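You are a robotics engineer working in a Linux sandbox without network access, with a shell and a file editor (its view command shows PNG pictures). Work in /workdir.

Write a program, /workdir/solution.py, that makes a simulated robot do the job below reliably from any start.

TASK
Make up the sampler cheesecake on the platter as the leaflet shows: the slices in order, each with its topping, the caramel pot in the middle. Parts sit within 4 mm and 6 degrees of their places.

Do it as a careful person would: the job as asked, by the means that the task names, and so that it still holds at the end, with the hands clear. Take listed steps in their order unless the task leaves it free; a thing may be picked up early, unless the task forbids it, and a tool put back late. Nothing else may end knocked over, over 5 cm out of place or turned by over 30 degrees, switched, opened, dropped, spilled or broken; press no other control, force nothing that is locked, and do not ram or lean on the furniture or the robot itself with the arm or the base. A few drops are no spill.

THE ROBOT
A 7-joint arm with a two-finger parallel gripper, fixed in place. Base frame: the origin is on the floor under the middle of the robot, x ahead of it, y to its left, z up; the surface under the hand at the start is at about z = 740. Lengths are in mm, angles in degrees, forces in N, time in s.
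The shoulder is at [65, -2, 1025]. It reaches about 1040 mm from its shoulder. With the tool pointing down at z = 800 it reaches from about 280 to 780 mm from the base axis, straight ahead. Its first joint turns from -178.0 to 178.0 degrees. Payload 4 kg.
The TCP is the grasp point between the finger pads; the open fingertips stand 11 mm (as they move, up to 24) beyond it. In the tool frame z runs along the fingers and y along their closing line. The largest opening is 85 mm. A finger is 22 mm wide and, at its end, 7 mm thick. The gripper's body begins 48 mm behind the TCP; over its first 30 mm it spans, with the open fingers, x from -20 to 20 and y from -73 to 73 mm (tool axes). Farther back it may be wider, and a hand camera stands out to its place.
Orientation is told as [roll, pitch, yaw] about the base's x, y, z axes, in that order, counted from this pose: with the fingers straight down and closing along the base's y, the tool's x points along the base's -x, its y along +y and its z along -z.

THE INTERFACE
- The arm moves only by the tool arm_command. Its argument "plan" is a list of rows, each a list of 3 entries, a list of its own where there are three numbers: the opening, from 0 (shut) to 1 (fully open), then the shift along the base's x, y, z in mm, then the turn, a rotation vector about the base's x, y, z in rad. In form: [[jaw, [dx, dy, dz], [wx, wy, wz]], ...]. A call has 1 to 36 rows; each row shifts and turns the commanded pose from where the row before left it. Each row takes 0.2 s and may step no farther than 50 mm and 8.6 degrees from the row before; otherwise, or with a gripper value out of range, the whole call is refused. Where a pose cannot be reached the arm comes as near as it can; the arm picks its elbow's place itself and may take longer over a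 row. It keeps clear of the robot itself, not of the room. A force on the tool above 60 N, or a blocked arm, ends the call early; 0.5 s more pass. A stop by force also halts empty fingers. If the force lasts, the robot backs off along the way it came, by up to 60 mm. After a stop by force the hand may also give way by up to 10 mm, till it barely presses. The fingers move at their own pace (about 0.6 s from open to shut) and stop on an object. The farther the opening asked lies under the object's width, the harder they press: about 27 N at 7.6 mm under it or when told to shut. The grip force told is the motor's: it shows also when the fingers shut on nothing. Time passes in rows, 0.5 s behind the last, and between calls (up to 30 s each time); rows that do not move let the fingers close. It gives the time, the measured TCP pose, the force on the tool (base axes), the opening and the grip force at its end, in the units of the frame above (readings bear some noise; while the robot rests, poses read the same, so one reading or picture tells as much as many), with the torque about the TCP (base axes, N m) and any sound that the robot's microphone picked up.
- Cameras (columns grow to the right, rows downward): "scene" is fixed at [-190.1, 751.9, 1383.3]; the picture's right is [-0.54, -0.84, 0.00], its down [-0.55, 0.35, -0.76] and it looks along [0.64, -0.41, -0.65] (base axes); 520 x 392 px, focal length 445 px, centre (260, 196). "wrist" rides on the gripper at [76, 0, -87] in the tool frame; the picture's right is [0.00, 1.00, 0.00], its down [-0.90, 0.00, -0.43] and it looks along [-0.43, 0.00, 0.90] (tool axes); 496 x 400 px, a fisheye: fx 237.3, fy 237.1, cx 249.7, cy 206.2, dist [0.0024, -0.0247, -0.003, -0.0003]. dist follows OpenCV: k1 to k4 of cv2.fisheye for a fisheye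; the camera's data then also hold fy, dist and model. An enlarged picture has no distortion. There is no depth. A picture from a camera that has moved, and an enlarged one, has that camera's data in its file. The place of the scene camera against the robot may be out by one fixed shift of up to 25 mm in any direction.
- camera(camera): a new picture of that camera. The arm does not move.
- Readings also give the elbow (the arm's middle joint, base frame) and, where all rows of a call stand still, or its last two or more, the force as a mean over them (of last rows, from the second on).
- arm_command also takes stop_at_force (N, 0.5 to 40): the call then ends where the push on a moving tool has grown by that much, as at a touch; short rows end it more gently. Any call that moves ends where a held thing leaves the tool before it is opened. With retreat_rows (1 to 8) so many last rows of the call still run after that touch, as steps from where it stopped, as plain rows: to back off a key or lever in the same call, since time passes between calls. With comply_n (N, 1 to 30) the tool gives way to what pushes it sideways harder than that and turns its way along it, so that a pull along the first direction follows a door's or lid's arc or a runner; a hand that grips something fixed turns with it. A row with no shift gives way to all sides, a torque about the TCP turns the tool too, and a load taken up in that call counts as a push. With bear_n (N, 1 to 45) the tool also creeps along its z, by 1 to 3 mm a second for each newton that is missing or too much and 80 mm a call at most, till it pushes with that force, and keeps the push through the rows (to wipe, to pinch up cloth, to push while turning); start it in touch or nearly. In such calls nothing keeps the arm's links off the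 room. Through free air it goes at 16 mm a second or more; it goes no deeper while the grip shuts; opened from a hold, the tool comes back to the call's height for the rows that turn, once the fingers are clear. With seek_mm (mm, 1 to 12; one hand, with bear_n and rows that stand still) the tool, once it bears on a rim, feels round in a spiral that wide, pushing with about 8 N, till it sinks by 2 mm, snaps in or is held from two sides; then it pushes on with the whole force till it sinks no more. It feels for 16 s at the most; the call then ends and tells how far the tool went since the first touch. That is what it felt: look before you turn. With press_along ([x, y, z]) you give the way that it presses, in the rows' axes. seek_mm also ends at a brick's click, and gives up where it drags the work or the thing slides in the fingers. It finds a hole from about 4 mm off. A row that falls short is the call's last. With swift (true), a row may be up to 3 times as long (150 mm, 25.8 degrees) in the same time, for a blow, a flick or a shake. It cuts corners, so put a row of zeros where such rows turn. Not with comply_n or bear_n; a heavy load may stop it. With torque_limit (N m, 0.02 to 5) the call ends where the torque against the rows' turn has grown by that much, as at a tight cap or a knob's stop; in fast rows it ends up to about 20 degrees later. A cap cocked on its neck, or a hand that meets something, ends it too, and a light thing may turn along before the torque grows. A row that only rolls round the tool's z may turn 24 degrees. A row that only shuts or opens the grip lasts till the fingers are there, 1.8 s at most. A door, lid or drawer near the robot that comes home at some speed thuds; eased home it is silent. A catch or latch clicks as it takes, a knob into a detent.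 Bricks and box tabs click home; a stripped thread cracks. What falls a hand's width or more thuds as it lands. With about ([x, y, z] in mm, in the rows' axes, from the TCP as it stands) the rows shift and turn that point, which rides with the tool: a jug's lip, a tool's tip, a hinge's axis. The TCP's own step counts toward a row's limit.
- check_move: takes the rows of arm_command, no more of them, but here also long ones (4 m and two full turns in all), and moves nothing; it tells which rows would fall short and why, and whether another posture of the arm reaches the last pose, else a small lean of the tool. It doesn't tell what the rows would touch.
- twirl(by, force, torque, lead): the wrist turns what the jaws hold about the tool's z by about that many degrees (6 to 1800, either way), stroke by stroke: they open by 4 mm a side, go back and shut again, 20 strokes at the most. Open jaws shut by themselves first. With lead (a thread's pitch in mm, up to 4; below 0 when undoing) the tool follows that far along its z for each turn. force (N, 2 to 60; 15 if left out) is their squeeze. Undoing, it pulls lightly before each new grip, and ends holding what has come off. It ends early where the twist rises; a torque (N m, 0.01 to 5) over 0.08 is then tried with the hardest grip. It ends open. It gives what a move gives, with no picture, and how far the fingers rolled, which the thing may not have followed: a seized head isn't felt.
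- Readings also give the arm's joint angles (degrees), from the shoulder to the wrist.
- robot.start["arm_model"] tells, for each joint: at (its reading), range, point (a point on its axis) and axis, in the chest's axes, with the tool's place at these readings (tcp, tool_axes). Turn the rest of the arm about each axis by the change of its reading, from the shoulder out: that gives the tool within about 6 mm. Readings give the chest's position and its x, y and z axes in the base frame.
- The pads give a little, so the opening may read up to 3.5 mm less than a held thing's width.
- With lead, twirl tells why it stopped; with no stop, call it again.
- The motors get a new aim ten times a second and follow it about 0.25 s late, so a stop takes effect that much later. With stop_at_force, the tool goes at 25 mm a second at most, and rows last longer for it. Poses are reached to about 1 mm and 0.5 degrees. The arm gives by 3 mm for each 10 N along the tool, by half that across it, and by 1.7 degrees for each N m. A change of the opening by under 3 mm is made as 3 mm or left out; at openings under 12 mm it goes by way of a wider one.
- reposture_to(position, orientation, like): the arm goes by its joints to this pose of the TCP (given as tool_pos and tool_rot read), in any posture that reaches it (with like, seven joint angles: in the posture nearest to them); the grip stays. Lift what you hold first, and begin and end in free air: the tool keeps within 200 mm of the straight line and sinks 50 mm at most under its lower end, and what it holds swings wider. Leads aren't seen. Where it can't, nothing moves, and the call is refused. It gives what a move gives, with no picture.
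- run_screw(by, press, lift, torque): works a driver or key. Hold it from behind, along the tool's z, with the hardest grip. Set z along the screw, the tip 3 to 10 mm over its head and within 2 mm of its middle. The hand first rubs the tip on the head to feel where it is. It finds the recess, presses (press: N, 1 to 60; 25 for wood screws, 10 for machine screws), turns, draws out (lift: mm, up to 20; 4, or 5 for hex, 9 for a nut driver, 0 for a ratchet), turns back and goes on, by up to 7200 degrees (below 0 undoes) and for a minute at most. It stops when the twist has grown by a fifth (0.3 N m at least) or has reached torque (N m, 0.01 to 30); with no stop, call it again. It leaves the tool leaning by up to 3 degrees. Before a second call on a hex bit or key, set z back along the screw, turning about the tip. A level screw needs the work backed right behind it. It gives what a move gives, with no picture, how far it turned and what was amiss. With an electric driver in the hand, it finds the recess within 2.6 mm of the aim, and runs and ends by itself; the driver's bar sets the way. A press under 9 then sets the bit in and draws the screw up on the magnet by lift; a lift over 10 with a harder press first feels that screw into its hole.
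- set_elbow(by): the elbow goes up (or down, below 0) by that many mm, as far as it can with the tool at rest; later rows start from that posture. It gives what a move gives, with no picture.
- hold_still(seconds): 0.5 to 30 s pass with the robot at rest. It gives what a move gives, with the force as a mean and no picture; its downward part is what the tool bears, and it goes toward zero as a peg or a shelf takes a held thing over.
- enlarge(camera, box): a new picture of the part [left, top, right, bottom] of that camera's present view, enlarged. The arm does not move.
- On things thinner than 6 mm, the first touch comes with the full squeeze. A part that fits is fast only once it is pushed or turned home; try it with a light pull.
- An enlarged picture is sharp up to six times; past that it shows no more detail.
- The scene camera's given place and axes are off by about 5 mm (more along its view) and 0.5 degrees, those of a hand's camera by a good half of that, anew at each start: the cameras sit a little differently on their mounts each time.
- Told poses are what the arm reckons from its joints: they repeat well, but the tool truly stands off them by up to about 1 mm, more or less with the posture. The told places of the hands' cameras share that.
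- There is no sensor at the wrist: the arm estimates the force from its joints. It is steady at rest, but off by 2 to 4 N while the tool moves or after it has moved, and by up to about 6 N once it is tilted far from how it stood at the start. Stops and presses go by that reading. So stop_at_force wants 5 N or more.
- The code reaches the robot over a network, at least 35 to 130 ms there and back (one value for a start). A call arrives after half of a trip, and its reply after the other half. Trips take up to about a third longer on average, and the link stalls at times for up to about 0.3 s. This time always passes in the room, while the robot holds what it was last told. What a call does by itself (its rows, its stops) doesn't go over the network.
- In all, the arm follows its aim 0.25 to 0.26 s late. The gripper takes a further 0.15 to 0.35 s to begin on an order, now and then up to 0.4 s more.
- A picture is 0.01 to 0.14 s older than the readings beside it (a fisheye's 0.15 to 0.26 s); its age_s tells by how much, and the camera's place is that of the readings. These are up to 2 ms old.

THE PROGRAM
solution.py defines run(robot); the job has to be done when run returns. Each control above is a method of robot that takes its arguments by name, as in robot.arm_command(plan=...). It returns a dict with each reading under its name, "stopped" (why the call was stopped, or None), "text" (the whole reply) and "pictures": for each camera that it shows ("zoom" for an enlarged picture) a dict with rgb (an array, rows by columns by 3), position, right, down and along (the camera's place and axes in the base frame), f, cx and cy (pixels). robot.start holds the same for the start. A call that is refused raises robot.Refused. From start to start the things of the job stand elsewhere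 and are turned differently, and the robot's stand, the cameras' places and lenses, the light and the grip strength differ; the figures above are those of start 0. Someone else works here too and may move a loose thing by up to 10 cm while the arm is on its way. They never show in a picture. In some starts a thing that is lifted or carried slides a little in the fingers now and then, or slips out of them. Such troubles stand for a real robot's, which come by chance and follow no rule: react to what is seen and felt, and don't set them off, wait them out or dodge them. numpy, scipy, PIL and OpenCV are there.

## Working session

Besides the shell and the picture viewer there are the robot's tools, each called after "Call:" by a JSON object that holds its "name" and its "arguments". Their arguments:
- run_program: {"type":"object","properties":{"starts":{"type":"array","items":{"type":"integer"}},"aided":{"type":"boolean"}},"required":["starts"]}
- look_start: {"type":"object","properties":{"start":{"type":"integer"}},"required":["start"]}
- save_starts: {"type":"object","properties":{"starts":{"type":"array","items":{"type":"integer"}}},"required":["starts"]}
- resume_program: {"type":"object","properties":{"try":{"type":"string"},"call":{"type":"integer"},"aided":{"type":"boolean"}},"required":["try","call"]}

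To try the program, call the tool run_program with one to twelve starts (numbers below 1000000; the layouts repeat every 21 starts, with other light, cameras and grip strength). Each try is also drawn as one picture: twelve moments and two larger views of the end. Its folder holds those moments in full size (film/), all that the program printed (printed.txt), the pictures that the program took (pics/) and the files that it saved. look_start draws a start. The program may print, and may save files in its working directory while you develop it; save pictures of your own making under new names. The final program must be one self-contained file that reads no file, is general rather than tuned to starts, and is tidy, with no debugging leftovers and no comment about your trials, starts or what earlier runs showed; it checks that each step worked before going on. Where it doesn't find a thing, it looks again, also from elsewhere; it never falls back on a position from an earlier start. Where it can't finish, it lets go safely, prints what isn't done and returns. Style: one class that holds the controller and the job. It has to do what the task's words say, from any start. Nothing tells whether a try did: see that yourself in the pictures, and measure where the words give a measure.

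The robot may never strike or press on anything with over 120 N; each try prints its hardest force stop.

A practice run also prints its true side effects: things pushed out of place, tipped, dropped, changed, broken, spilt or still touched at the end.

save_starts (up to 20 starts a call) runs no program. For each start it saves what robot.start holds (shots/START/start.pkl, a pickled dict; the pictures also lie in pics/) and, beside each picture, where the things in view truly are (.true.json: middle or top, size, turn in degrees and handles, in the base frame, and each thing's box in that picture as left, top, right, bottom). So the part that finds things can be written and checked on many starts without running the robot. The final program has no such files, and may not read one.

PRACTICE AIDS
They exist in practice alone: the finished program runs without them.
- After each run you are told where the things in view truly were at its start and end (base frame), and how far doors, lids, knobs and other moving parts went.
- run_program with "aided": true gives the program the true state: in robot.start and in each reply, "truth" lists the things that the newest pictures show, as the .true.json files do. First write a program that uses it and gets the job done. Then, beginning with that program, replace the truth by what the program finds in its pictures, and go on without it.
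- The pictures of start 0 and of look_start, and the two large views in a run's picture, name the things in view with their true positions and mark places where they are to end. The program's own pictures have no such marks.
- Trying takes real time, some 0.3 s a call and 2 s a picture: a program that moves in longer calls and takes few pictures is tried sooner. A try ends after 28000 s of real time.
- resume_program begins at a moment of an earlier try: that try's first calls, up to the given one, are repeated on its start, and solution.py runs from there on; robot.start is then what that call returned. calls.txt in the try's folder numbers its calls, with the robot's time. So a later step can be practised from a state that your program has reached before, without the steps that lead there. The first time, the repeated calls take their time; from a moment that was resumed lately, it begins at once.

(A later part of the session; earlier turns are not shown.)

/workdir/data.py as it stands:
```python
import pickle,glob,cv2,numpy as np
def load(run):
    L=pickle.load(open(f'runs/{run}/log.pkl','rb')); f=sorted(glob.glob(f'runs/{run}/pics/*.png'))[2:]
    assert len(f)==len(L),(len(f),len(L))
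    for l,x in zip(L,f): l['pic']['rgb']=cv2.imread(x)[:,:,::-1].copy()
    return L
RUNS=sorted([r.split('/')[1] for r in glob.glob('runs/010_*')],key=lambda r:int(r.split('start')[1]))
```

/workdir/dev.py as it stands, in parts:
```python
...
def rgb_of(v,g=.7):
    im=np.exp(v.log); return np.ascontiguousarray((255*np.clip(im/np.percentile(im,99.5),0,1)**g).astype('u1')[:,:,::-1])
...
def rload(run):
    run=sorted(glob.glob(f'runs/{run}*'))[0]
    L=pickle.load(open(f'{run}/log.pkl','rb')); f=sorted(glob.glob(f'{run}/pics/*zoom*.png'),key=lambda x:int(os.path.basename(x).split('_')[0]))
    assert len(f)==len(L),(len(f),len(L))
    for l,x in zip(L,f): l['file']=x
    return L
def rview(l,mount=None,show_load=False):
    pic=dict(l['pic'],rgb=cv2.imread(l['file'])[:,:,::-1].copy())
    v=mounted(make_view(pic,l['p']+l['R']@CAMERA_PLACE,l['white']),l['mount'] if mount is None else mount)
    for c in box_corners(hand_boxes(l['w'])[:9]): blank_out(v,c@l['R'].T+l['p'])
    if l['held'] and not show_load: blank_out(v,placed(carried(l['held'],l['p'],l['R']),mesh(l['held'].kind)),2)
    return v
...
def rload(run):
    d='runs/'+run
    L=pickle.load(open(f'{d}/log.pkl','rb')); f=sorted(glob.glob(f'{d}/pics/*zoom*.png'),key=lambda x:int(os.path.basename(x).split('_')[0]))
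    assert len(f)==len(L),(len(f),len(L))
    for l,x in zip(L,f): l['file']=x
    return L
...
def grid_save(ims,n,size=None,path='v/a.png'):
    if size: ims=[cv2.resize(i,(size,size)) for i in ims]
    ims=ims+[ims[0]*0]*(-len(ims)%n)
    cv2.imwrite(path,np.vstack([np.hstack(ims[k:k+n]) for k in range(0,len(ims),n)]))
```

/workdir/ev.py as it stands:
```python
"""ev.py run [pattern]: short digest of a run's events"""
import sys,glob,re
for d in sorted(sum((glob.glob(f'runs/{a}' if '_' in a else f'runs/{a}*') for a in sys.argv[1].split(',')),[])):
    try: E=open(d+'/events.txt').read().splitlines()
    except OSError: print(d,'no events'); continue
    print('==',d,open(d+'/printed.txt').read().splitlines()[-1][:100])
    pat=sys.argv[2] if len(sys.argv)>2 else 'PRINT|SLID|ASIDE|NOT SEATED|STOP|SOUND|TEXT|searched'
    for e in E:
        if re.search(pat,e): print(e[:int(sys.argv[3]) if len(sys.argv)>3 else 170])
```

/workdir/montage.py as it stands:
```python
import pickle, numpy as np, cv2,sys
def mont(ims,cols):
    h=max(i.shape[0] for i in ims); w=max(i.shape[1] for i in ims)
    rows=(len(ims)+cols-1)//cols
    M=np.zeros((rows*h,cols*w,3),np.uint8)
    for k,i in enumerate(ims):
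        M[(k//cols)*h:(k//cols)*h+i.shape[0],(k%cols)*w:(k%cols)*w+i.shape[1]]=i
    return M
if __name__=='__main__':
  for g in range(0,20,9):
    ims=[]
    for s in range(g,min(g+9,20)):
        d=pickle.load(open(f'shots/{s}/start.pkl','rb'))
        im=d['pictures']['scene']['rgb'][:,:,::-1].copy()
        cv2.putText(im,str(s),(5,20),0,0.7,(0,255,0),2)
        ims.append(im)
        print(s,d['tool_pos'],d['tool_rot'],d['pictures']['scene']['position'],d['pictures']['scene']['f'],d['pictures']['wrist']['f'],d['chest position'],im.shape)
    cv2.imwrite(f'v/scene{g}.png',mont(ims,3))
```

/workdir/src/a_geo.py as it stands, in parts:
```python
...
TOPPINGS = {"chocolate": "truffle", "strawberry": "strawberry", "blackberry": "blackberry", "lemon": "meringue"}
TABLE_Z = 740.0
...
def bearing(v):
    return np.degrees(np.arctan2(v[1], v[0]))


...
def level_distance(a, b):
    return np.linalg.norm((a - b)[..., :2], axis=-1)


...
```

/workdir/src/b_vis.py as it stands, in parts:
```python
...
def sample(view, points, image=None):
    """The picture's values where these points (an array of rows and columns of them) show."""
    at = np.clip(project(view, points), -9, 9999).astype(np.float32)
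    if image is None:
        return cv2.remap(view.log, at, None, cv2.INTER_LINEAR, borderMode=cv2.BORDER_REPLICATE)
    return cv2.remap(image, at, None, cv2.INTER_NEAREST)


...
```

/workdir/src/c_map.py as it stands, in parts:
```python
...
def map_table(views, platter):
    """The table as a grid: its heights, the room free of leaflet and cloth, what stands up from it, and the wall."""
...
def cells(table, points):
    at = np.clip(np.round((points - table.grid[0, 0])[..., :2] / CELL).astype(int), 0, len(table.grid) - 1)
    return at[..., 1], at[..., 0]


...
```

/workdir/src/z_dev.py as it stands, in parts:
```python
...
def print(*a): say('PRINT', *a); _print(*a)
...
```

Call:
{"name": "run_program", "arguments": {"starts": [302,309,301,305], "aided": true}}

```text
start 302: the program ran to its end; ended at 114 s after 67 calls; force stops 0; side effects: none; picture: runs/031_start302/film.png
truly, at the start (base frame, mm): ribbed platter middle [502.0, 428.0, 748.0], turned 55.0 degrees; strawberry cheesecake slice middle [288.0, 446.0, 771.0], turned 148.0 degrees; lemon cheesecake slice middle [161.0, 488.0, 771.0], turned 135.0 degrees; chocolate cheesecake slice middle [346.0, 673.0, 771.0], turned 135.0 degrees; blackberry cheesecake slice middle [215.0, 665.0, 761.0], turned -148.0 degrees; strawberry cheesecake slice middle [285.0, 611.0, 771.0], turned 135.0 degrees; lemon cheesecake slice middle [414.0, 626.0, 771.0], turned 126.0 degrees; chocolate cheesecake slice middle [218.0, 389.0, 771.0], turned 19.0 degrees; blackberry cheesecake slice middle [223.0, 550.0, 771.0], turned 135.0 degrees; strawberry middle [566.0, 221.0, 763.0], turned 30.0 degrees; meringue middle [687.0, 261.0, 763.0], turned -3.0 degrees; truffle middle [549.0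, 95.0, 761.0], turned -176.0 degrees; blackberry middle [474.0, 161.0, 761.0], turned -48.0 degrees; strawberry middle [579.0, 153.0, 763.0], turned 89.0 degrees; meringue middle [598.0, 68.0, 763.0], turned 147.0 degrees; blackberry middle [706.0, 139.0, 751.0], turned -71.0 degrees
truly, at the end (base frame, mm): ribbed platter middle [502.0, 428.0, 748.0], turned 55.0 degrees; strawberry cheesecake slice middle [288.0, 446.0, 771.0], turned 148.0 degrees; lemon cheesecake slice middle [161.0, 488.0, 771.0], turned 135.0 degrees; chocolate cheesecake slice middle [346.0, 673.0, 771.0], turned 135.0 degrees; blackberry cheesecake slice middle [215.0, 665.0, 761.0], turned -148.0 degrees; strawberry cheesecake slice middle [285.0, 611.0, 771.0], turned 135.0 degrees; lemon cheesecake slice middle [414.0, 626.0, 771.0], turned 126.0 degrees; chocolate cheesecake slice middle [218.0, 389.0, 771.0], turned 19.0 degrees; blackberry cheesecake slice middle [223.0, 550.0, 771.0], turned 135.0 degrees; strawberry middle [566.0, 221.0, 763.0], turned 30.0 degrees; meringue middle [687.0, 261.0, 763.0], turned -3.0 degrees; truffle middle [549.0, 95.0, 761.0], turned -176.0 degrees; blackberry middle [474.0, 161.0, 761.0], turned -48.0 degrees; strawberry middle [579.0, 153.0, 763.0], turned 89.0 degrees; meringue middle [598.0, 68.0, 763.0], turned 147.0 degrees; truffle middle [648.0, 330.0, 761.0], turned -13.0 degrees
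Looking again, as there is no clear way for the hand.
Looking again, as there is no clear way for the hand.
Looking again, as there is no clear way for the hand.
Looking again, as there is no clear way for the hand.
Looking again, as there is no clear way for the hand.
Looking again, as there is no clear way for the hand.
Looking again, as there is no clear way for the hand.
Looking again, as there is no clear way for the hand.
Looking again, as there is no clear way for the hand.
Looking again, as there is no clear way for the hand.
Not in place: strawberry slice, strawberry slice, lemon slice, lemon slice, chocolate slice, chocolate slice, blackberry slice, blackberry slice, caramel pot, truffle, truffle, strawberry, strawberry, blackberry, blackberry, meringue, meringue.
seated 0 pictures 22 real 77s cpu 7s

start 309: the program ran to its end; ended at 1418 s after 774 calls; force stops 0; side effects: none; picture: runs/031_start309/film.png
truly, at the start (base frame, mm): ribbed platter middle [484.0, 486.0, 748.0], turned -46.0 degrees; strawberry cheesecake slice middle [306.0, 526.0, 771.0], turned 134.0 degrees; lemon cheesecake slice middle [151.0, 531.0, 771.0], turned -1.0 degrees; chocolate cheesecake slice middle [385.0, 751.0, 771.0], turned -94.0 degrees; blackberry cheesecake slice middle [368.0, 587.0, 771.0], turned 59.0 degrees; strawberry cheesecake slice middle [253.0, 713.0, 771.0], turned 90.0 degrees; lemon cheesecake slice middle [156.0, 663.0, 765.0], turned -40.0 degrees; chocolate cheesecake slice middle [199.0, 444.0, 767.0], turned 15.0 degrees; blackberry cheesecake slice middle [225.0, 619.0, 771.0], turned 134.0 degrees; strawberry middle [643.0, 351.0, 763.0], turned 163.0 degrees; meringue middle [694.0, 260.0, 763.0], turned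 137.0 degrees; truffle middle [439.0, 274.0, 751.0], turned 8.0 degrees; blackberry middle [524.0, 209.0, 761.0], turned 7.0 degrees; strawberry middle [696.0, 198.0, 753.0], turned -55.0 degrees; meringue middle [579.0, 90.0, 753.0], turned 26.0 degrees; truffle middle [738.0, 229.0, 750.0], turned -116.0 degrees
truly, at the end (base frame, mm): ribbed platter middle [484.0, 486.0, 748.0], turned -46.0 degrees; strawberry cheesecake slice middle [446.0, 526.0, 773.0], turned 134.0 degrees; lemon cheesecake slice middle [540.0, 485.0, 773.0], turned -2.0 degrees; chocolate cheesecake slice middle [385.0, 751.0, 771.0], turned -94.0 degrees; blackberry cheesecake slice middle [368.0, 587.0, 771.0], turned 59.0 degrees; strawberry cheesecake slice middle [522.0, 446.0, 773.0], turned -47.0 degrees; lemon cheesecake slice middle [156.0, 663.0, 765.0], turned -40.0 degrees; chocolate cheesecake slice middle [199.0, 444.0, 767.0], turned 15.0 degrees; blackberry cheesecake slice middle [225.0, 619.0, 771.0], turned 134.0 degrees; strawberry middle [643.0, 351.0, 763.0], turned 163.0 degrees; meringue middle [694.0, 260.0, 763.0], turned 137.0 degrees; truffle middle [439.0, 274.0, 751.0], turned 8.0 degrees; blackberry middle [524.0, 209.0, 761.0], turned 7.0 degrees; strawberry middle [696.0, 198.0, 753.0], turned -55.0 degrees; meringue middle [579.0, 90.0, 753.0], turned 26.0 degrees; truffle middle [738.0, 229.0, 750.0], turned -116.0 degrees
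Looking again, as no lemon slice is to be seen.
Looking again, as no lemon slice is to be seen.
Looking again, as no lemon slice is to be seen.
Looking again, as no lemon slice is to be seen.
Looking again, as the hand can't get round the meringue.
Looking again, as there is no clear way for the hand.
Looking again, as the hand can't get round the meringue.
Looking again, as there is no clear way for the hand.
Looking again, as no lemon slice is to be seen.
Looking again, as no lemon slice is to be seen.
Not in place: lemon slice, chocolate slice, chocolate slice, blackberry slice, blackberry slice, caramel pot, truffle, truffle, strawberry, strawberry, blackberry, blackberry, meringue, meringue.
seated 3 pictures 332 real 1175s cpu 279s

start 301: the program ran to its end; ended at 1100 s after 629 calls; force stops 0; side effects: none; picture: runs/031_start301/film.png
truly, at the start (base frame, mm): ribbed platter middle [476.0, 335.0, 748.0], turned -139.0 degrees; strawberry cheesecake slice middle [460.0, 552.0, 771.0], turned 166.0 degrees; lemon cheesecake slice middle [198.0, 446.0, 771.0], turned 138.0 degrees; chocolate cheesecake slice middle [440.0, 646.0, 769.0], turned 127.0 degrees; blackberry cheesecake slice middle [340.0, 444.0, 771.0], turned -9.0 degrees; strawberry cheesecake slice middle [386.0, 703.0, 767.0], turned -69.0 degrees; lemon cheesecake slice middle [259.0, 640.0, 761.0], turned -33.0 degrees; chocolate cheesecake slice middle [244.0, 353.0, 771.0], turned 4.0 degrees; blackberry cheesecake slice middle [322.0, 576.0, 771.0], turned 170.0 degrees; strawberry middle [760.0, 313.0, 763.0], turned -73.0 degrees; meringue middle [602.0, 188.0, 763.0], turned 83.0 degrees; truffle middle [457.0, 193.0, 750.0], turned 52.0 degrees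; blackberry middle [630.0, 40.0, 761.0], turned 169.0 degrees; strawberry middle [766.0, 237.0, 763.0], turned 93.0 degrees; meringue middle [619.0, -16.0, 753.0], turned -132.0 degrees; truffle middle [662.0, 112.0, 761.0], turned -68.0 degrees
truly, at the end (base frame, mm): ribbed platter middle [476.0, 335.0, 748.0], turned -139.0 degrees; strawberry cheesecake slice middle [441.0, 375.0, 773.0], turned 132.0 degrees; lemon cheesecake slice middle [422.0, 338.0, 773.0], turned 177.0 degrees; chocolate cheesecake slice middle [518.0, 370.0, 773.0], turned 42.0 degrees; blackberry cheesecake slice middle [473.0, 280.0, 773.0], turned -93.0 degrees; strawberry cheesecake slice middle [513.0, 293.0, 773.0], turned -49.0 degrees; lemon cheesecake slice middle [532.0, 330.0, 773.0], turned -4.0 degrees; chocolate cheesecake slice middle [435.0, 298.0, 773.0], turned -139.0 degrees; blackberry cheesecake slice middle [480.0, 390.0, 773.0], turned 86.0 degrees; strawberry middle [438.0, 378.0, 801.0], turned -84.0 degrees; meringue middle [537.0, 329.0, 801.0], turned 108.0 degrees; truffle middle [432.0, 295.0, 799.0], turned 2.0 degrees; blackberry middle [480.0, 395.0, 799.0], turned -163.0 degrees; strawberry middle [516.0, 289.0, 801.0], turned 103.0 degrees; meringue middle [417.0, 338.0, 801.0], turned -37.0 degrees; truffle middle [522.0, 374.0, 799.0], turned -51.0 degrees
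Looking again, as the arm stopped: stopped in row 4: the force on the tool changed by as much as was asked; the commanded pose now lies on the row's line, as far along as the tool got.
Looking again, as the arm stopped: stopped in row 4: the force on the tool changed by as much as was asked; the commanded pose now lies on the row's line, as far along as the tool got.
Looking again, as the arm stopped: stopped in row 6: the held thing left the tool; the commanded pose is now the measured one.
The cheesecake is made up.
seated 17 pictures 223 real 892s cpu 132s

start 305: the program ran to its end; ended at 964 s after 550 calls; force stops 0; side effects: none; picture: runs/031_start305/film.png
truly, at the start (base frame, mm): ribbed platter middle [529.0, 412.0, 748.0], turned 136.0 degrees; strawberry cheesecake slice middle [356.0, 504.0, 771.0], turned -134.0 degrees; lemon cheesecake slice middle [185.0, 471.0, 771.0], turned -144.0 degrees; chocolate cheesecake slice middle [382.0, 638.0, 771.0], turned 135.0 degrees; blackberry cheesecake slice middle [314.0, 702.0, 761.0], turned 165.0 degrees; strawberry cheesecake slice middle [320.0, 576.0, 771.0], turned 135.0 degrees; lemon cheesecake slice middle [227.0, 628.0, 761.0], turned -104.0 degrees; chocolate cheesecake slice middle [202.0, 368.0, 766.0], turned 103.0 degrees; blackberry cheesecake slice middle [258.0, 514.0, 771.0], turned 135.0 degrees; strawberry middle [751.0, 96.0, 753.0], turned -87.0 degrees; meringue middle [683.0, 109.0, 763.0], turned -51.0 degrees; truffle middle [477.0, 71.0, 750.0], turned 132.0 degrees; blackberry middle [472.0, 171.0, 750.0], turned 97.0 degrees; strawberry middle [636.0, 246.0, 763.0], turned 100.0 degrees; meringue middle [665.0, 18.0, 753.0], turned -149.0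 degrees; truffle middle [753.0, 237.0, 761.0], turned -156.0 degrees
truly, at the end (base frame, mm): ribbed platter middle [529.0, 412.0, 748.0], turned 136.0 degrees; strawberry cheesecake slice middle [488.0, 451.0, 773.0], turned 136.0 degrees; lemon cheesecake slice middle [475.0, 412.0, 773.0], turned -179.0 degrees; chocolate cheesecake slice middle [566.0, 451.0, 773.0], turned 45.0 degrees; blackberry cheesecake slice middle [528.0, 466.0, 773.0], turned 90.0 degrees; strawberry cheesecake slice middle [567.0, 374.0, 773.0], turned -44.0 degrees; lemon cheesecake slice middle [584.0, 413.0, 773.0], turned 1.0 degrees; chocolate cheesecake slice middle [490.0, 374.0, 773.0], turned -134.0 degrees; blackberry cheesecake slice middle [530.0, 358.0, 773.0], turned -90.0 degrees; strawberry middle [570.0, 371.0, 801.0], turned -63.0 degrees; meringue middle [588.0, 413.0, 801.0], turned -34.0 degrees; truffle middle [486.0, 370.0, 799.0], turned -127.0 degrees; blackberry middle [529.0, 472.0, 799.0], turned -48.0 degrees; strawberry middle [485.0, 455.0, 801.0], turned 122.0 degrees; meringue middle [469.0, 412.0, 801.0], turned -72.0 degrees; truffle middle [569.0, 454.0, 799.0], turned -133.0 degrees
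Looking again, as the truffle isn't where it was.
The cheesecake is made up.
seated 17 pictures 192 real 748s cpu 102s
```

```bash
cd /workdir && python3 ev.py 031_start302 . 200 | head -20; python3 ev.py 031_start309 'calib|survey|platter |inspect|PRINT|RAISED' 160 | head -90
```

```text
== runs/031_start302 seated 0 pictures 22 real 77s cpu 7s
[33 p13 t61] calibrated [501.5 427.9 740. ] [-4.2  1.2  2.2] [ 0.4 -0.   0.2] d=[-0.5 -0.1  0.5] tilt 0/0 dyaw -0.5
[56 p22 t95] inspect RAISED there is no clear way for the hand
[56 p22 t95] survey RAISED there is no clear way for the hand
[56 p22 t95] PRINT Looking again, as there is no clear way for the hand.
[57 p22 t102] locate_platter RAISED there is no clear way for the hand
[57 p22 t102] PRINT Looking again, as there is no clear way for the hand.
[58 p22 t103] locate_platter RAISED there is no clear way for the hand
[58 p22 t103] PRINT Looking again, as there is no clear way for the hand.
[59 p22 t104] locate_platter RAISED there is no clear way for the hand
[59 p22 t104] PRINT Looking again, as there is no clear way for the hand.
[60 p22 t106] locate_platter RAISED there is no clear way for the hand
[60 p22 t106] PRINT Looking again, as there is no clear way for the hand.
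[61 p22 t107] locate_platter RAISED there is no clear way for the hand
[61 p22 t107] PRINT Looking again, as there is no clear way for the hand.
[62 p22 t108] locate_platter RAISED there is no clear way for the hand
[62 p22 t108] PRINT Looking again, as there is no clear way for the hand.
[63 p22 t109] locate_platter RAISED there is no clear way for the hand
[63 p22 t109] PRINT Looking again, as there is no clear way for the hand.
[64 p22 t110] locate_platter RAISED there is no clear way for the hand
== runs/031_start309 seated 3 pictures 332 real 1175s cpu 279s
[29 p11 t52] calibrated [484.1 486.4 740. ] [0.6 0.5 6.8] [-0.2  0.1 -0.2] d=[0.1 0.4 0.5] tilt 0/0 dyaw -0.5
[57 p23 t103] inspect lemon slice [151.2 532.4 749.9] tilt 0 z 750.0 0.76 d=[ 0.9  1.1 -0.3] tilt 0/0 dyaw 0.4
[63 p26 t114] inspect strawberry slice [253.4 714.5 750.9] tilt 0 z 750.0 0.71 d=[ 0.6  1.2 -0.4] tilt 0/0 dyaw 0.2
[69 p29 t125] inspect strawberry slice [307.1 527.3 750.4] tilt 0 z 750.0 0.73 d=[ 1.2  0.1 -0.3] tilt 0/0 dyaw -0.4
[75 p32 t138] inspect blackberry slice [369.3 587.  750.1] tilt 0 z 750.0 0.72 d=[ 1.2  0.2 -0.3] tilt 0/0 dyaw -0.1
[81 p35 t148] inspect caramel pot [749.7 353.9 749. ] tilt 0 z 750.0 0.77 no truth
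[87 p38 t162] inspect chocolate slice [386.8 752.2 750.2] tilt 0 z 750.0 0.72 d=[ 0.8  0.5 -0.3] tilt 0/0 dyaw -0.1
[93 p41 t174] inspect blackberry slice [225.7 620.3 750.5] tilt 0 z 750.0 0.75 d=[ 1.3  0.2 -0.3] tilt 0/0 dyaw 0.6
[99 p44 t185] inspect chocolate slice [202.6 447.6 745.9] tilt 17 z 740.0 0.66 d=[0.6 0.7 0.5] tilt 17/17 dyaw -0.0
[105 p47 t201] inspect lemon slice [179.3 635.5 785. ] None 0.34 
[111 p50 t219] inspect blackberry [594.5 211.6 749.1] tilt 0 z 750.0 0.77 d=[69.3  2.9  0.5] tilt 0/0 
[117 p53 t229] inspect blackberry [525.6 208.3 749.3] tilt 0 z 750.0 0.76 d=[ 0.6 -0.8  0.5] tilt 0/0 
[123 p56 t240] inspect meringue [695.  259.1 747.6] tilt 0 z 750.0 0.77 d=[ 0.3 -0.7  0. ] tilt 0/0 
[129 p59 t249] inspect strawberry [697.2 197.8 739. ] tilt 0 z 740.0 0.77 d=[ 0.6 -0.3  0.5] tilt 0/0 
[135 p62 t258] inspect truffle [439.9 273.8 740.2] tilt 0 z 740.0 0.75 d=[ 0.7 -0.7 -0.4] tilt 0/0 
[141 p65 t270] inspect strawberry [645.5 352.2 749.8] tilt 0 z 750.0 0.80 d=[ 1.4 -0.3  0.5] tilt 0/0 
[147 p68 t278] inspect truffle [739.  229.4 739.1] tilt 102 z 740.0 0.71 d=[ 1.4 -0.8  0.3] tilt 102/87 
[153 p71 t288] inspect meringue [873.  484.2 742.2] None 0.41 
[159 p74 t300] inspect meringue [427.  856.5 741.4] None 0.46 
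[165 p77 t309] inspect meringue [541.  714.9 742.5] None 0.42 
[173 p80 t320] inspect meringue [775.7 549.  741.1] None 0.46 
[179 p83 t330] inspect meringue [797.4 532.9 740.4] None 0.49 
[179 p83 t330] survey 15 right -45.1 wall 513
[190 p87 t354]    confirm platter [ 0.2 -0.1] 0.0 a=0.65 d=[0.2 0.3 0.5] tilt 0/0 dyaw -0.5
[207 p92 t380]    confirm platter [-0.1  0. ] 0.0 a=0.75 d=[0.1 0.3 0.5] tilt 0/0 dyaw -0.5
[223 p97 t406]    confirm platter [0.2 0.1] 0.0 a=0.73 d=[0.3 0.4 0.5] tilt 0/0 dyaw -0.5
[229 p98 t415] PRINT Looking again, as no lemon slice is to be seen.
[238 p102 t429] platter [484.  486.4 740. ] d=[-0.   0.4  0.5] tilt 0/0 dyaw -0.5
[270 p114 t489] inspect lemon slice [195.9 629.9 762.9] None 0.30 
[276 p117 t505] inspect meringue [389.3 863.1 740.7] tilt 117 z 750.0 0.52 d=[-303.3  595.7   -4.1] tilt 117/0 
[276 p117 t505] survey 13 right -45.1 wall 513
[276 p117 t505] PRINT Looking again, as no lemon slice is to be seen.
[285 p121 t520] platter [484.1 486.3 740. ] d=[0.1 0.3 0.5] tilt 0/0 dyaw -0.5
[317 p133 t579] inspect lemon slice [181.8 641.6 778.5] None 0.33 
[323 p136 t596] inspect meringue [431.1 846.6 740.7] None 0.40 
[329 p139 t605] inspect meringue [540.3 714.4 743. ] None 0.40 
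[335 p142 t613] inspect meringue [871.5 484.5 742.8] None 0.43 
[341 p145 t623] inspect meringue [778.2 545.  740.7] tilt 100 z 750.0 0.51 d=[ 87.9 287.9  -3.1] tilt 100/0 
[341 p145 t623] survey 13 right -45.1 wall 513
[341 p145 t623] PRINT Looking again, as no lemon slice is to be seen.
[352 p149 t641] platter [484.2 486.2 740. ] d=[0.2 0.2 0.5] tilt 0/0 dyaw -0.5
[384 p161 t702] inspect lemon slice [166.9 653.  771.8] None 0.29 
[390 p164 t717] inspect meringue [540.8 714.6 742.4] None 0.44 
[396 p167 t725] inspect meringue [872.1 484.3 741.7] None 0.43 
[402 p170 t738] inspect meringue [420.2 855.3 740.8] None 0.41 
[408 p173 t748] inspect meringue [800.3 531.1 741.2] None 0.45 
[408 p173 t748] survey 12 right -45.1 wall 513
[408 p173 t748] PRINT Looking again, as no lemon slice is to be seen.
[417 p177 t764] platter [484.  486.4 740. ] d=[-0.   0.4  0.5] tilt 0/0 dyaw -0.5
[449 p189 t825] inspect lemon slice [176.5 637.3 786. ] None 0.33 
[449 p189 t825] inspect RAISED the hand can't get round the meringue
[449 p189 t825] survey RAISED the hand can't get round the meringue
[449 p189 t825] PRINT Looking again, as the hand can't get round the meringue.
[458 p193 t846] platter [484.4 486.3 740. ] d=[0.4 0.3 0.5] tilt 0/0 dyaw -0.5
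[458 p193 t846] survey RAISED there is no clear way for the hand
[458 p193 t846] PRINT Looking again, as there is no clear way for the hand.
[467 p197 t860] platter [484.3 486.4 740. ] d=[0.3 0.4 0.5] tilt 0/0 dyaw -0.5
[493 p209 t902] inspect blackberry slice [368.1 587.6 750.1] tilt 0 z 750.0 0.72 d=[ 0.3  0.5 -0.3] tilt 0/0 dyaw 0.0
[499 p212 t911] inspect caramel pot [749.4 353.4 748.7] tilt 0 z 750.0 0.76 no truth
[505 p215 t925] inspect blackberry slice [225.9 620.  750. ] tilt 0 z 750.0 0.74 d=[ 0.8  0.  -0.3] tilt 0/0 dyaw 0.6
[511 p218 t936] inspect chocolate slice [386.5 753.1 748.8] tilt 0 z 750.0 0.72 d=[-0.2  0.7 -0.4] tilt 0/0 dyaw -0.0
[519 p221 t950] inspect chocolate slice [202.2 448.6 744.5] tilt 17 z 740.0 0.66 d=[0.2 0.6 0.5] tilt 17/16 dyaw 0.0
[529 p224 t970] inspect lemon slice [198.5 624.1 770.9] None 0.22 
[535 p227 t985] inspect blackberry [524.  207.9 748.9] tilt 0 z 750.0 0.74 d=[ 0.7 -0.6  0.5] tilt 0/0 
[543 p230 t997] inspect blackberry [594.  212.4 748.5] tilt 0 z 750.0 0.76 d=[69.1  3.4  0.5] tilt 0/0 
[551 p233 t1008] inspect meringue [694.6 259.2 748.3] tilt 0 z 750.0 0.77 d=[-0.1  0.2  0. ] tilt 0/0 
[559 p236 t1021] inspect truffle [439.9 273.7 740. ] tilt 0 z 740.0 0.72 d=[ 0.5 -0.2 -0.4] tilt 0/0 
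[565 p239 t1031] inspect strawberry [646.  350.4 748.7] tilt 0 z 750.0 0.77 d=[0.8 0.3 0.5] tilt 0/0 
[565 p239 t1031] inspect RAISED the hand can't get round the meringue
[565 p239 t1031] survey RAISED the hand can't get round the meringue
[565 p239 t1031] PRINT Looking again, as the hand can't get round the meringue.
[576 p243 t1049] platter [484.1 486.3 740. ] d=[0.1 0.3 0.5] tilt 0/0 dyaw -0.5
[576 p243 t1049] survey RAISED there is no clear way for the hand
[576 p243 t1049] PRINT Looking again, as there is no clear way for the hand.
[587 p247 t1064] platter [484.  486.3 740. ] d=[0.  0.3 0.5] tilt 0/0 dyaw -0.5
[619 p259 t1114] inspect blackberry slice [368.8 587.5 750.1] tilt 0 z 750.0 0.71 d=[ 0.3  0.6 -0.3] tilt 0/0 dyaw 0.0
[625 p262 t1124] inspect caramel pot [749.2 353.8 749.3] tilt 0 z 750.0 0.78 no truth
[633 p265 t1141] inspect blackberry slice [225.5 619.9 750.2] tilt 0 z 750.0 0.74 d=[ 0.8  0.5 -0.4] tilt 0/0 dyaw 0.5
[639 p268 t1153] inspect chocolate slice [386.4 752.3 749.6] tilt 0 z 750.0 0.72 d=[ 0.2  0.5 -0.3] tilt 0/0 dyaw -0.0
[645 p271 t1164] inspect chocolate slice [202.8 446.8 746. ] tilt 17 z 740.0 0.65 d=[0.5 0.8 0.5] tilt 17/16 dyaw -0.0
[653 p274 t1182] inspect lemon slice [170.5 661.7 771.1] None 0.26 
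[659 p277 t1199] inspect blackberry [594.  212.6 748.9] tilt 0 z 750.0 0.78 d=[69.3  2.9  0.5] tilt 0/0 
[665 p280 t1209] inspect blackberry [525.1 208.3 748.8] tilt 0 z 750.0 0.75 d=[ 0.7 -0.6  0.5] tilt 0/0 
[671 p283 t1220] inspect meringue [694.7 259.2 748.3] tilt 0 z 750.0 0.77 d=[ 0.2 -0.7  0. ] tilt 0/0 
[677 p286 t1230] inspect truffle [738.7 229.7 739.7] tilt 87 z 740.0 0.71 d=[ 0.9 -0.   0.5] tilt 87/87 
[683 p289 t1239] inspect strawberry [697.3 198.2 739.5] tilt 0 z 740.0 0.79 d=[ 0.4 -0.1  0.5] tilt 0/0 
[689 p292 t1249] inspect strawberry [646.1 351.1 748.9] tilt 0 z 750.0 0.80 d=[ 1.2 -0.2  0.5] tilt 0/0 
[695 p295 t1260] inspect truffle [440.  273.8 740. ] tilt 0 z 740.0 0.74 d=[ 0.9 -0.5 -0.4] tilt 0/0 
[701 p298 t1273] inspect meringue [390.8 863.4 740.4] tilt 119 z 750.0 0.52 d=[-303.3  595.6   -4.2] tilt 119/0 
```

```bash
cd /workdir && grep -n -B7 -A3 STOP runs/031_start301/events.txt | cut -c1-210
```

```text
16-[155 p65 t281] inspect truffle [456.5 192.6 740.5] tilt 101 z 740.0 0.77 d=[ 0.1 -0.7  0.4] tilt 101/103 
17-[161 p68 t292] inspect strawberry [766.3 237.5 749.9] tilt 0 z 750.0 0.81 d=[-0.4 -0.5  0.5] tilt 0/0 
18-[167 p71 t302] inspect strawberry [760.7 313.4 749.9] tilt 0 z 750.0 0.80 d=[ 0.1 -0.   0.5] tilt 0/0 
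19-[167 p71 t302] survey 17 right -45.0 wall 494
20-[167 p71 t302] hold strawberry slice slant 54 pos [-18.6   0.   24.6] polar [772.4 137.8] lean 32
21-[169 p72 t310]    confirm strawberry slice [0.2 0.3] 0.1 a=0.78 d=[ 0.4 -0.3 -0. ] tilt 25/26 dyaw -0.1
22-[171 p73 t314]    confirm strawberry slice [0.1 0. ] -0.2 a=0.71 d=[ 0.6 -0.3 -0. ] tilt 25/26 dyaw -0.3
23:[172 p73 t316] STOP stopped in row 2: the held thing left the tool; the commanded pose is now the measured one [-0.6, -0.6, 0.4] 49.6 1.4
24-[174 p73 t318]    grip 50.0 ['48.7:49.6/1.4', '48.6:49.6/1.9']
25-[175 p73 t320]    goal ASIDE [676.4 234.1 750.3] tilt 0 polar [653.6 128.7] lean 54
26-[179 p74 t329]    in hand SLID a=0.63 49.6 2.4 d=[ 0.2 -0.3 -0.4] tilt 1/0 dyaw 0.2
--
66-[270 p101 t481]    confirm chocolate slice [-0.  -0.1] -0.2 a=0.81 d=[ 0.9 -0.3  0.1] tilt 17/17 dyaw -0.4
67-[271 p101 t482]    grip 50.0 ['48.7:49.6/2.4']
68-[272 p101 t484]    goal seat polar [588.2  92.2] lean 30
69-[276 p102 t492]    in hand SLID a=0.73 49.6 1.8 d=[-0.7  0.4 -1. ] tilt 2/0 dyaw -0.6
70-[276 p102 t492]    goal seat polar [588.2  92.2] lean 32
71-[278 p103 t493]    in hand  a=0.69 49.6 2.8 d=[-0.5 -0.  -1. ] tilt 0/2 dyaw -0.5
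72-[279 p104 t493]    confirm platter [0.5 0.3] 0.0 a=0.80 d=[ 0.6 -0.8  0.5] tilt 0/0 dyaw 0.5
73:[280 p104 t497] STOP stopped in row 4: the force on the tool changed by as much as was asked; the commanded pose now lies on the row's line, as far along as the tool got [-2.6, 0.5, 0.8] 49.6 2.2
74-[280 p104 t497] PRINT Looking again, as the arm stopped: stopped in row 4: the force on the tool changed by as much as was asked; the commanded pose now lies on the row's line, as far along as the tool got.
75-[289 p108 t512] platter [476.3 334.3 740. ] d=[ 0.3 -0.7  0.5] tilt 0/0 dyaw 0.5
76-[289 p108 t512]    SEATED strawberry slice a=0.69 d=[-0.4  0.1 -0.4] tilt 0/0 dyaw 0.7 [-0.1 -0.1  0. ] 0.2
77-[289 p108 t512]    SEATED strawberry slice a=0.72 d=[-0.6 -0.5 -0.4] tilt 0/0 dyaw -0.5 [-1.1  0.3  0. ] -0.0
78-[289 p108 t512]    SEATED lemon slice a=0.69 d=[-0.5  0.  -0.4] tilt 0/0 dyaw 0.6 [ 0.3 -0.9  0. ] 0.1
79-[289 p108 t512]    SEATED lemon slice a=0.70 d=[-0.1 -0.2 -0.4] tilt 0/0 dyaw -0.8 [-0.5 -0.2  0. ] -0.3
80-[313 p117 t543] survey 12 right -45.0 wall 494
81-[313 p117 t543]    goal seat polar [588.6  92.2] lean 32
82-[317 p118 t561]    in hand  a=0.70 49.6 2.9 d=[-0.2  0.4 -0.8] tilt 0/2 dyaw -0.4
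83-[318 p119 t561]    confirm platter [ 0.1 -0.3] 0.0 a=0.80 d=[ 0.4 -1.   0.5] tilt 0/0 dyaw 0.5
84:[319 p119 t564] STOP stopped in row 4: the force on the tool changed by as much as was asked; the commanded pose now lies on the row's line, as far along as the tool got [-2.5, 0.1, 0.7] 49.6 2.2
85-[319 p119 t564] PRINT Looking again, as the arm stopped: stopped in row 4: the force on the tool changed by as much as was asked; the commanded pose now lies on the row's line, as far along as the tool got.
86-[328 p123 t580] platter [476.2 334.3 740. ] d=[ 0.2 -0.7  0.5] tilt 0/0 dyaw 0.5
87-[328 p123 t580]    SEATED strawberry slice a=0.69 d=[-0.5 -0.1 -0.4] tilt 0/0 dyaw 0.6 [ 0.  -0.2  0. ] 0.1
--
117-[399 p148 t706]    in hand  a=0.72 49.6 2.3 d=[-0.   0.2  0.3] tilt 0/0 dyaw 0.4
118-[400 p149 t706]    confirm platter [-0.2 -0. ] 0.0 a=0.81 d=[ 0.1 -0.8  0.5] tilt 0/0 dyaw 0.5
119-[406 p150 t715]    SEATED blackberry slice a=0.68 d=[ 0.4 -0.8 -0.4] tilt 0/0 dyaw -0.0 [0.1 0.7 0. ] 0.5
120-[406 p150 t715] hold caramel pot slant 12 pos [-9.4  0.  57.6] polar [709.7 136.7] lean 3
121-[408 p151 t722]    confirm caramel pot [ 0.6 -0.4] 0.0 a=0.74 no truth
122-[410 p152 t725]    confirm caramel pot [ 0.5 -0.1] 0.0 a=0.67 no truth
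123-[411 p152 t727]    grip 55.0 ['50.0:54.8/18.8']
124:[412 p152 t728] STOP stopped in row 6: the held thing left the tool; the commanded pose is now the measured one [-0.9, -0.2, 0.4] 50.0 0.1
125-[412 p152 t728] PRINT Looking again, as the arm stopped: stopped in row 6: the held thing left the tool; the commanded pose is now the measured one.
126-[421 p156 t743] platter [476.2 334.3 740. ] d=[ 0.2 -0.7  0.5] tilt 0/0 dyaw 0.5
127-[421 p156 t743]    SEATED strawberry slice a=0.71 d=[-0.6 -0.  -0.4] tilt 0/0 dyaw 0.5 [-0.1 -0.2  0. ] 0.0
```

```bash
cd /workdir && cat > tm.py <<'E'
# tm.py RUN [k]: redo the k-th table map of a run and draw it
from dev import *
def surveys(L):
    idx=[i for i,l in enumerate(L) if l['tag'].endswith('survey')]
    return [idx[k:k+9] for k in range(0,len(idx)-8,9)]
def mosaic(views,grid):
    acc=np.zeros(grid.shape[:2]+(3,)); n=np.zeros(grid.shape[:2])+1e-6
    for v in views:
        w=sample(v,grid,v.clear).astype(float)/(1+(level_distance(grid,v.eye)/150)**4); acc+=w[...,None]*sample(v,grid); n+=w
    im=np.exp(acc/n[...,None]); return np.ascontiguousarray((255*np.clip(im/np.percentile(im,99),0,1)**.7).astype('u1')[:,:,::-1])
def drawmap(views,platter):
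    T=map_table(views,platter); im=mosaic(views,T.grid)
    for m,c in ((T.room>0,(0,255,0)),(T.height>TABLE_Z,(255,0,0))):
        cv2.drawContours(im,cv2.findContours(m.astype('u1'),cv2.RETR_LIST,cv2.CHAIN_APPROX_NONE)[0],-1,c,1)
    r,c=cells(T,T.clutter[T.clutter[:,2]>TABLE_Z+12]); im[r,c]=(0,0,255)
    im[abs(T.grid@T.right-T.wall)<1]=(0,255,255)
    return im,T
if __name__=='__main__':
    ims=[]
    for a in sys.argv[1:]:
        run,k=(a.split(':')+['0'])[:2]; L=rload(run); s=surveys(L)[int(k)]
        views=[rview(L[i]) for i in s]; im,T=drawmap(views,L[s[0]]['platter']); ims.append(im)
        print(run,bearing(T.right),T.wall)
    grid_save(ims,min(len(ims),2))
E
python3 tm.py 031_start302 031_start309
```

```text
031_start302 -45.396832482446115 539.3967387160315
031_start309 -45.080802480558106 491.33736149085837
```

View /workdir/v/a.png

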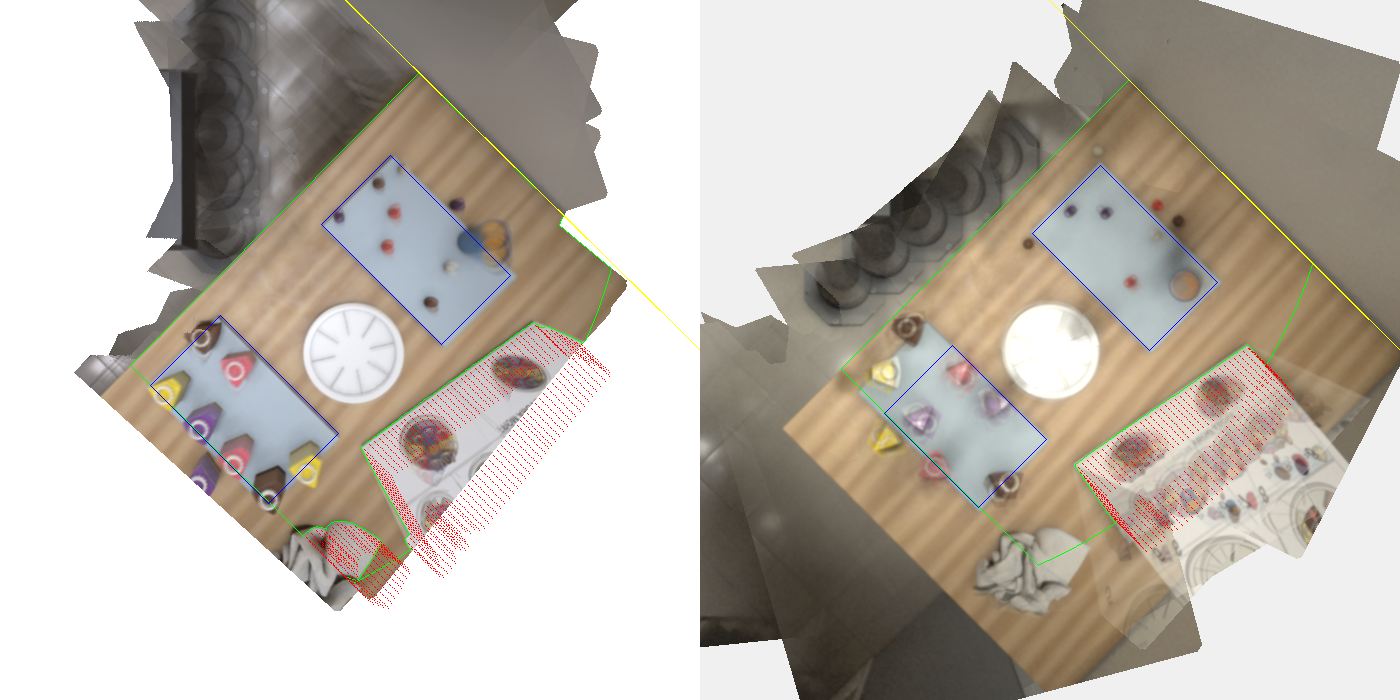

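```bash
cd /workdir && cat > t60.py <<'E'
from tm import *
ims=[]
for run in ('031_start302','031_start309'):
    L=rload(run)
    for i,l in enumerate(L[:24]): print(i,l['tag'][-40:],l['p'].round(),os.path.basename(l['file']))
    s=surveys(L)[0]; ims+=[rgb_of(rview(L[i])) for i in s]+[rgb_of(rview(L[0]))]
grid_save(ims,5,280)
E
python3 t60.py
```

```text
0 ake_stock/calibrate_camera/sight_platter [ 291.   -7. 1038.] 006_zoom.png
1 ake_stock/calibrate_camera/sight_platter [ 288. -141. 1040.] 009_zoom.png
2 ake_stock/calibrate_camera/sight_platter [ 296.  126. 1039.] 011_zoom.png
3 take_stock/calibrate_camera [493. 417. 968.] 016_zoom.png
4 take_stock/calibrate_camera [580. 322. 887.] 018_zoom.png
5 take_stock/calibrate_camera [399. 508. 886.] 021_zoom.png
6 take_stock/calibrate_camera [518. 404. 878.] 023_zoom.png
7 take_stock/calibrate_camera [491. 398. 878.] 026_zoom.png
8 take_stock/calibrate_camera [518. 443. 878.] 029_zoom.png
9 take_stock/calibrate_camera [358. 468. 887.] 031_zoom.png
10 take_stock/calibrate_camera [539. 282. 888.] 034_zoom.png
11 take_stock/calibrate_camera [480. 444. 878.] 039_zoom.png
12 take_stock/calibrate_camera [472. 418. 878.] 041_zoom.png
13 take_stock/survey [ 338. -296. 1040.] 047_zoom.png
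14 take_stock/survey [ 337. -150. 1040.] 050_zoom.png
15 take_stock/survey [ 338.   -8. 1038.] 052_zoom.png
16 take_stock/survey [ 345.  132. 1039.] 054_zoom.png
17 take_stock/survey [ 357.  278. 1039.] 057_zoom.png
18 take_stock/survey [ 387.  268. 1039.] 059_zoom.png
19 take_stock/survey [ 375.   82. 1039.] 062_zoom.png
20 take_stock/survey [ 369. -101. 1039.] 064_zoom.png
21 take_stock/survey [ 370. -289. 1039.] 069_zoom.png
0 ake_stock/calibrate_camera/sight_platter [ 423.  438. 1038.] 006_zoom.png
1 take_stock/calibrate_camera [480. 482. 969.] 009_zoom.png
2 take_stock/calibrate_camera [576. 393. 887.] 011_zoom.png
3 take_stock/calibrate_camera [380. 564. 886.] 014_zoom.png
4 take_stock/calibrate_camera [507. 470. 878.] 016_zoom.png
5 take_stock/calibrate_camera [481. 461. 878.] 019_zoom.png
6 take_stock/calibrate_camera [505. 509. 878.] 022_zoom.png
7 take_stock/calibrate_camera [343. 521. 887.] 024_zoom.png
8 take_stock/calibrate_camera [538. 350. 887.] 027_zoom.png
9 take_stock/calibrate_camera [466. 506. 877.] 032_zoom.png
10 take_stock/calibrate_camera [461. 479. 879.] 037_zoom.png
11 take_stock/survey [ 561.  149. 1038.] 042_zoom.png
12 take_stock/survey [ 447.  240. 1039.] 047_zoom.png
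13 take_stock/survey [ 334.  330. 1039.] 049_zoom.png
14 take_stock/survey [ 224.  425. 1038.] 052_zoom.png
15 take_stock/survey [ 112.  521. 1039.] 054_zoom.png
16 take_stock/survey [ 254.  684. 1039.] 057_zoom.png
17 take_stock/survey [ 401.  562. 1039.] 059_zoom.png
18 take_stock/survey [ 548.  440. 1039.] 062_zoom.png
19 take_stock/survey [ 697.  319. 1039.] 064_zoom.png
20 adopt/inspect/look_round [159. 579. 917.] 067_zoom.png
21 adopt/inspect/look_round [ 25. 428. 885.] 069_zoom.png
22 adopt/inspect/look_round [237. 391. 885.] 072_zoom.png
23 adopt/inspect/look_round [112. 676. 899.] 075_zoom.png
```

View /workdir/v/a.png

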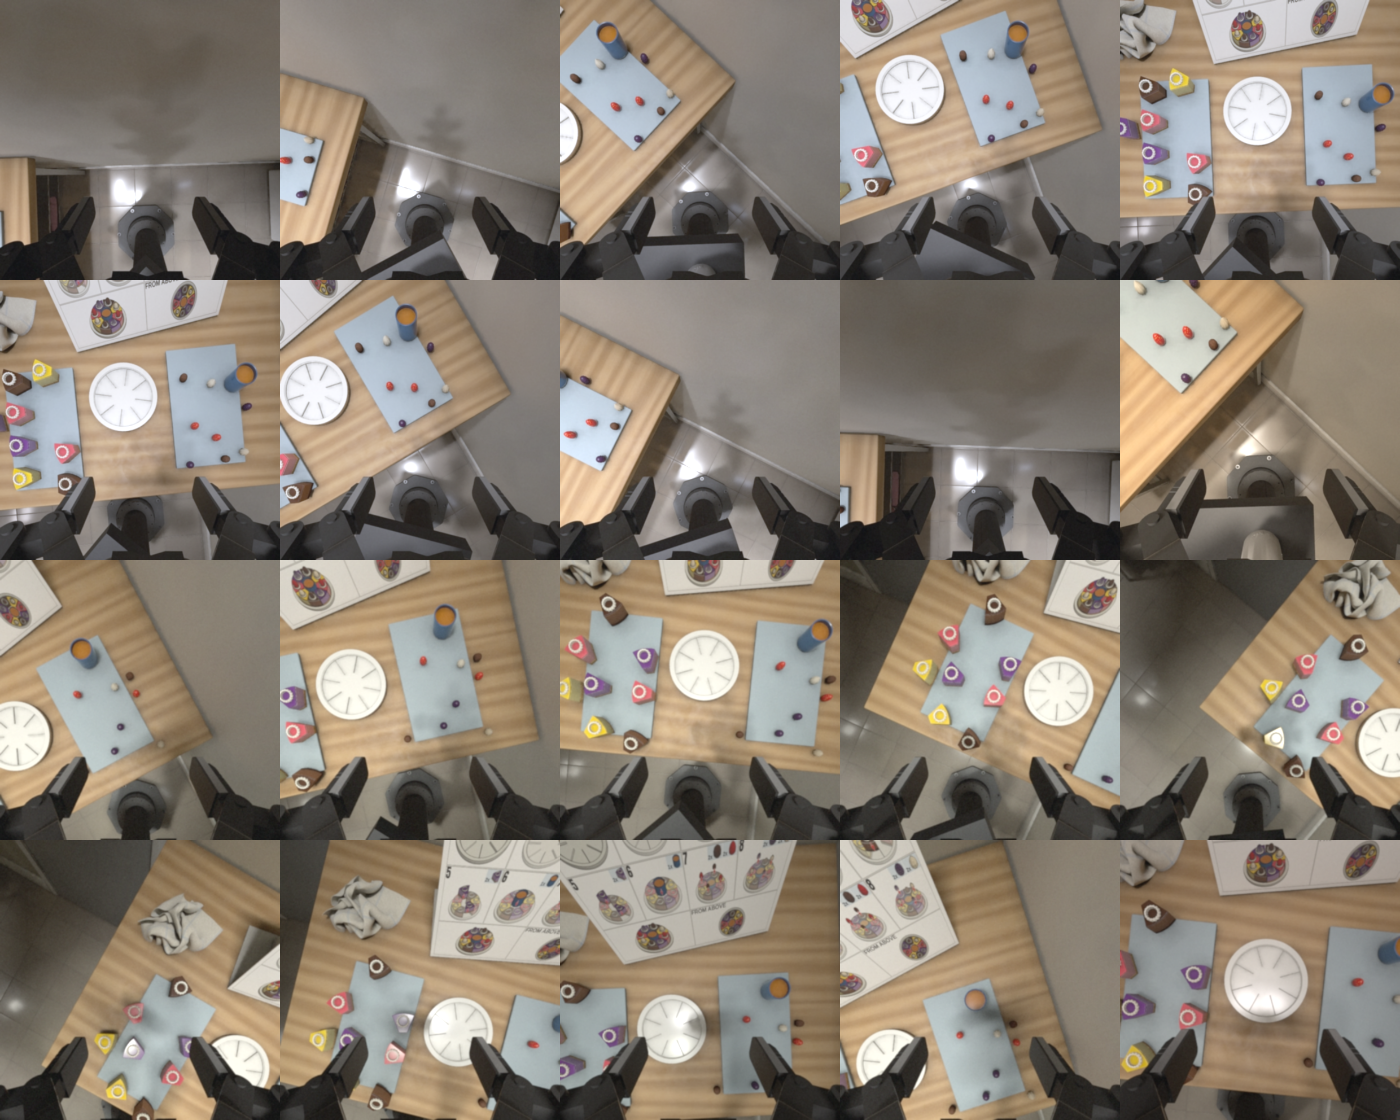

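```bash
cd /workdir && du -sh runs && df -h /workdir | tail -1 && ls -d runs/0* | cut -c6-8 | uniq -c | tr '\n' ' '; ls runs/030_start302/pics | head -5; cat > t61.py <<'E'
from tm import *
import json
bad=0;n=0
for f in sorted(glob.glob('runs/*/pics/000_scene.png')+glob.glob('shots/*/pics/000_scene.png')):
    n+=1
print(n)
L=rload('031_start309')
print([ (t['name'],t.get('centre'),t.get('size'),t.get('yaw')) for l in L[11:20] for t in l['truth'] if 'slice' not in t['name'] and t['name'] not in TOPPINGS.values()][:12])
E
python3 t61.py; ls shots/0 shots/0/pics
```

```text
6.7G	runs
/dev/vda        252G  8.2G   73G  11% /
      1 003       1 004       1 005       1 006       1 007       1 008       8 010       1 011       1 012       1 013       1 014       1 015       1 016       1 017       2 018       1 019       1 020       1 021       6 022       8 023       8 024       8 025       1 026      12 027       4 028      12 029      12 030       4 031 000_scene.json
000_scene.png
000_wrist.json
000_wrist.png
006_zoom.json
138
[('ribbed platter', [484.0, 486.0, 748.0], [192.0, 192.0, 17.0], -46.0), ('ribbed platter', [484.0, 486.0, 748.0], [192.0, 192.0, 17.0], -46.0), ('ribbed platter', [484.0, 486.0, 748.0], [192.0, 192.0, 17.0], -46.0), ('ribbed platter', [484.0, 486.0, 748.0], [192.0, 192.0, 17.0], -46.0), ('ribbed platter', [484.0, 486.0, 748.0], [192.0, 192.0, 17.0], -46.0), ('ribbed platter', [484.0, 486.0, 748.0], [192.0, 192.0, 17.0], -46.0), ('ribbed platter', [484.0, 486.0, 748.0], [192.0, 192.0, 17.0], -46.0), ('ribbed platter', [484.0, 486.0, 748.0], [192.0, 192.0, 17.0], -46.0), ('ribbed platter', [484.0, 486.0, 748.0], [192.0, 192.0, 17.0], -46.0)]
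shots/0:
pics
start.pkl

shots/0/pics:
000_scene.json
000_scene.png
000_scene.true.json
000_wrist.json
000_wrist.png
000_wrist.true.json
```

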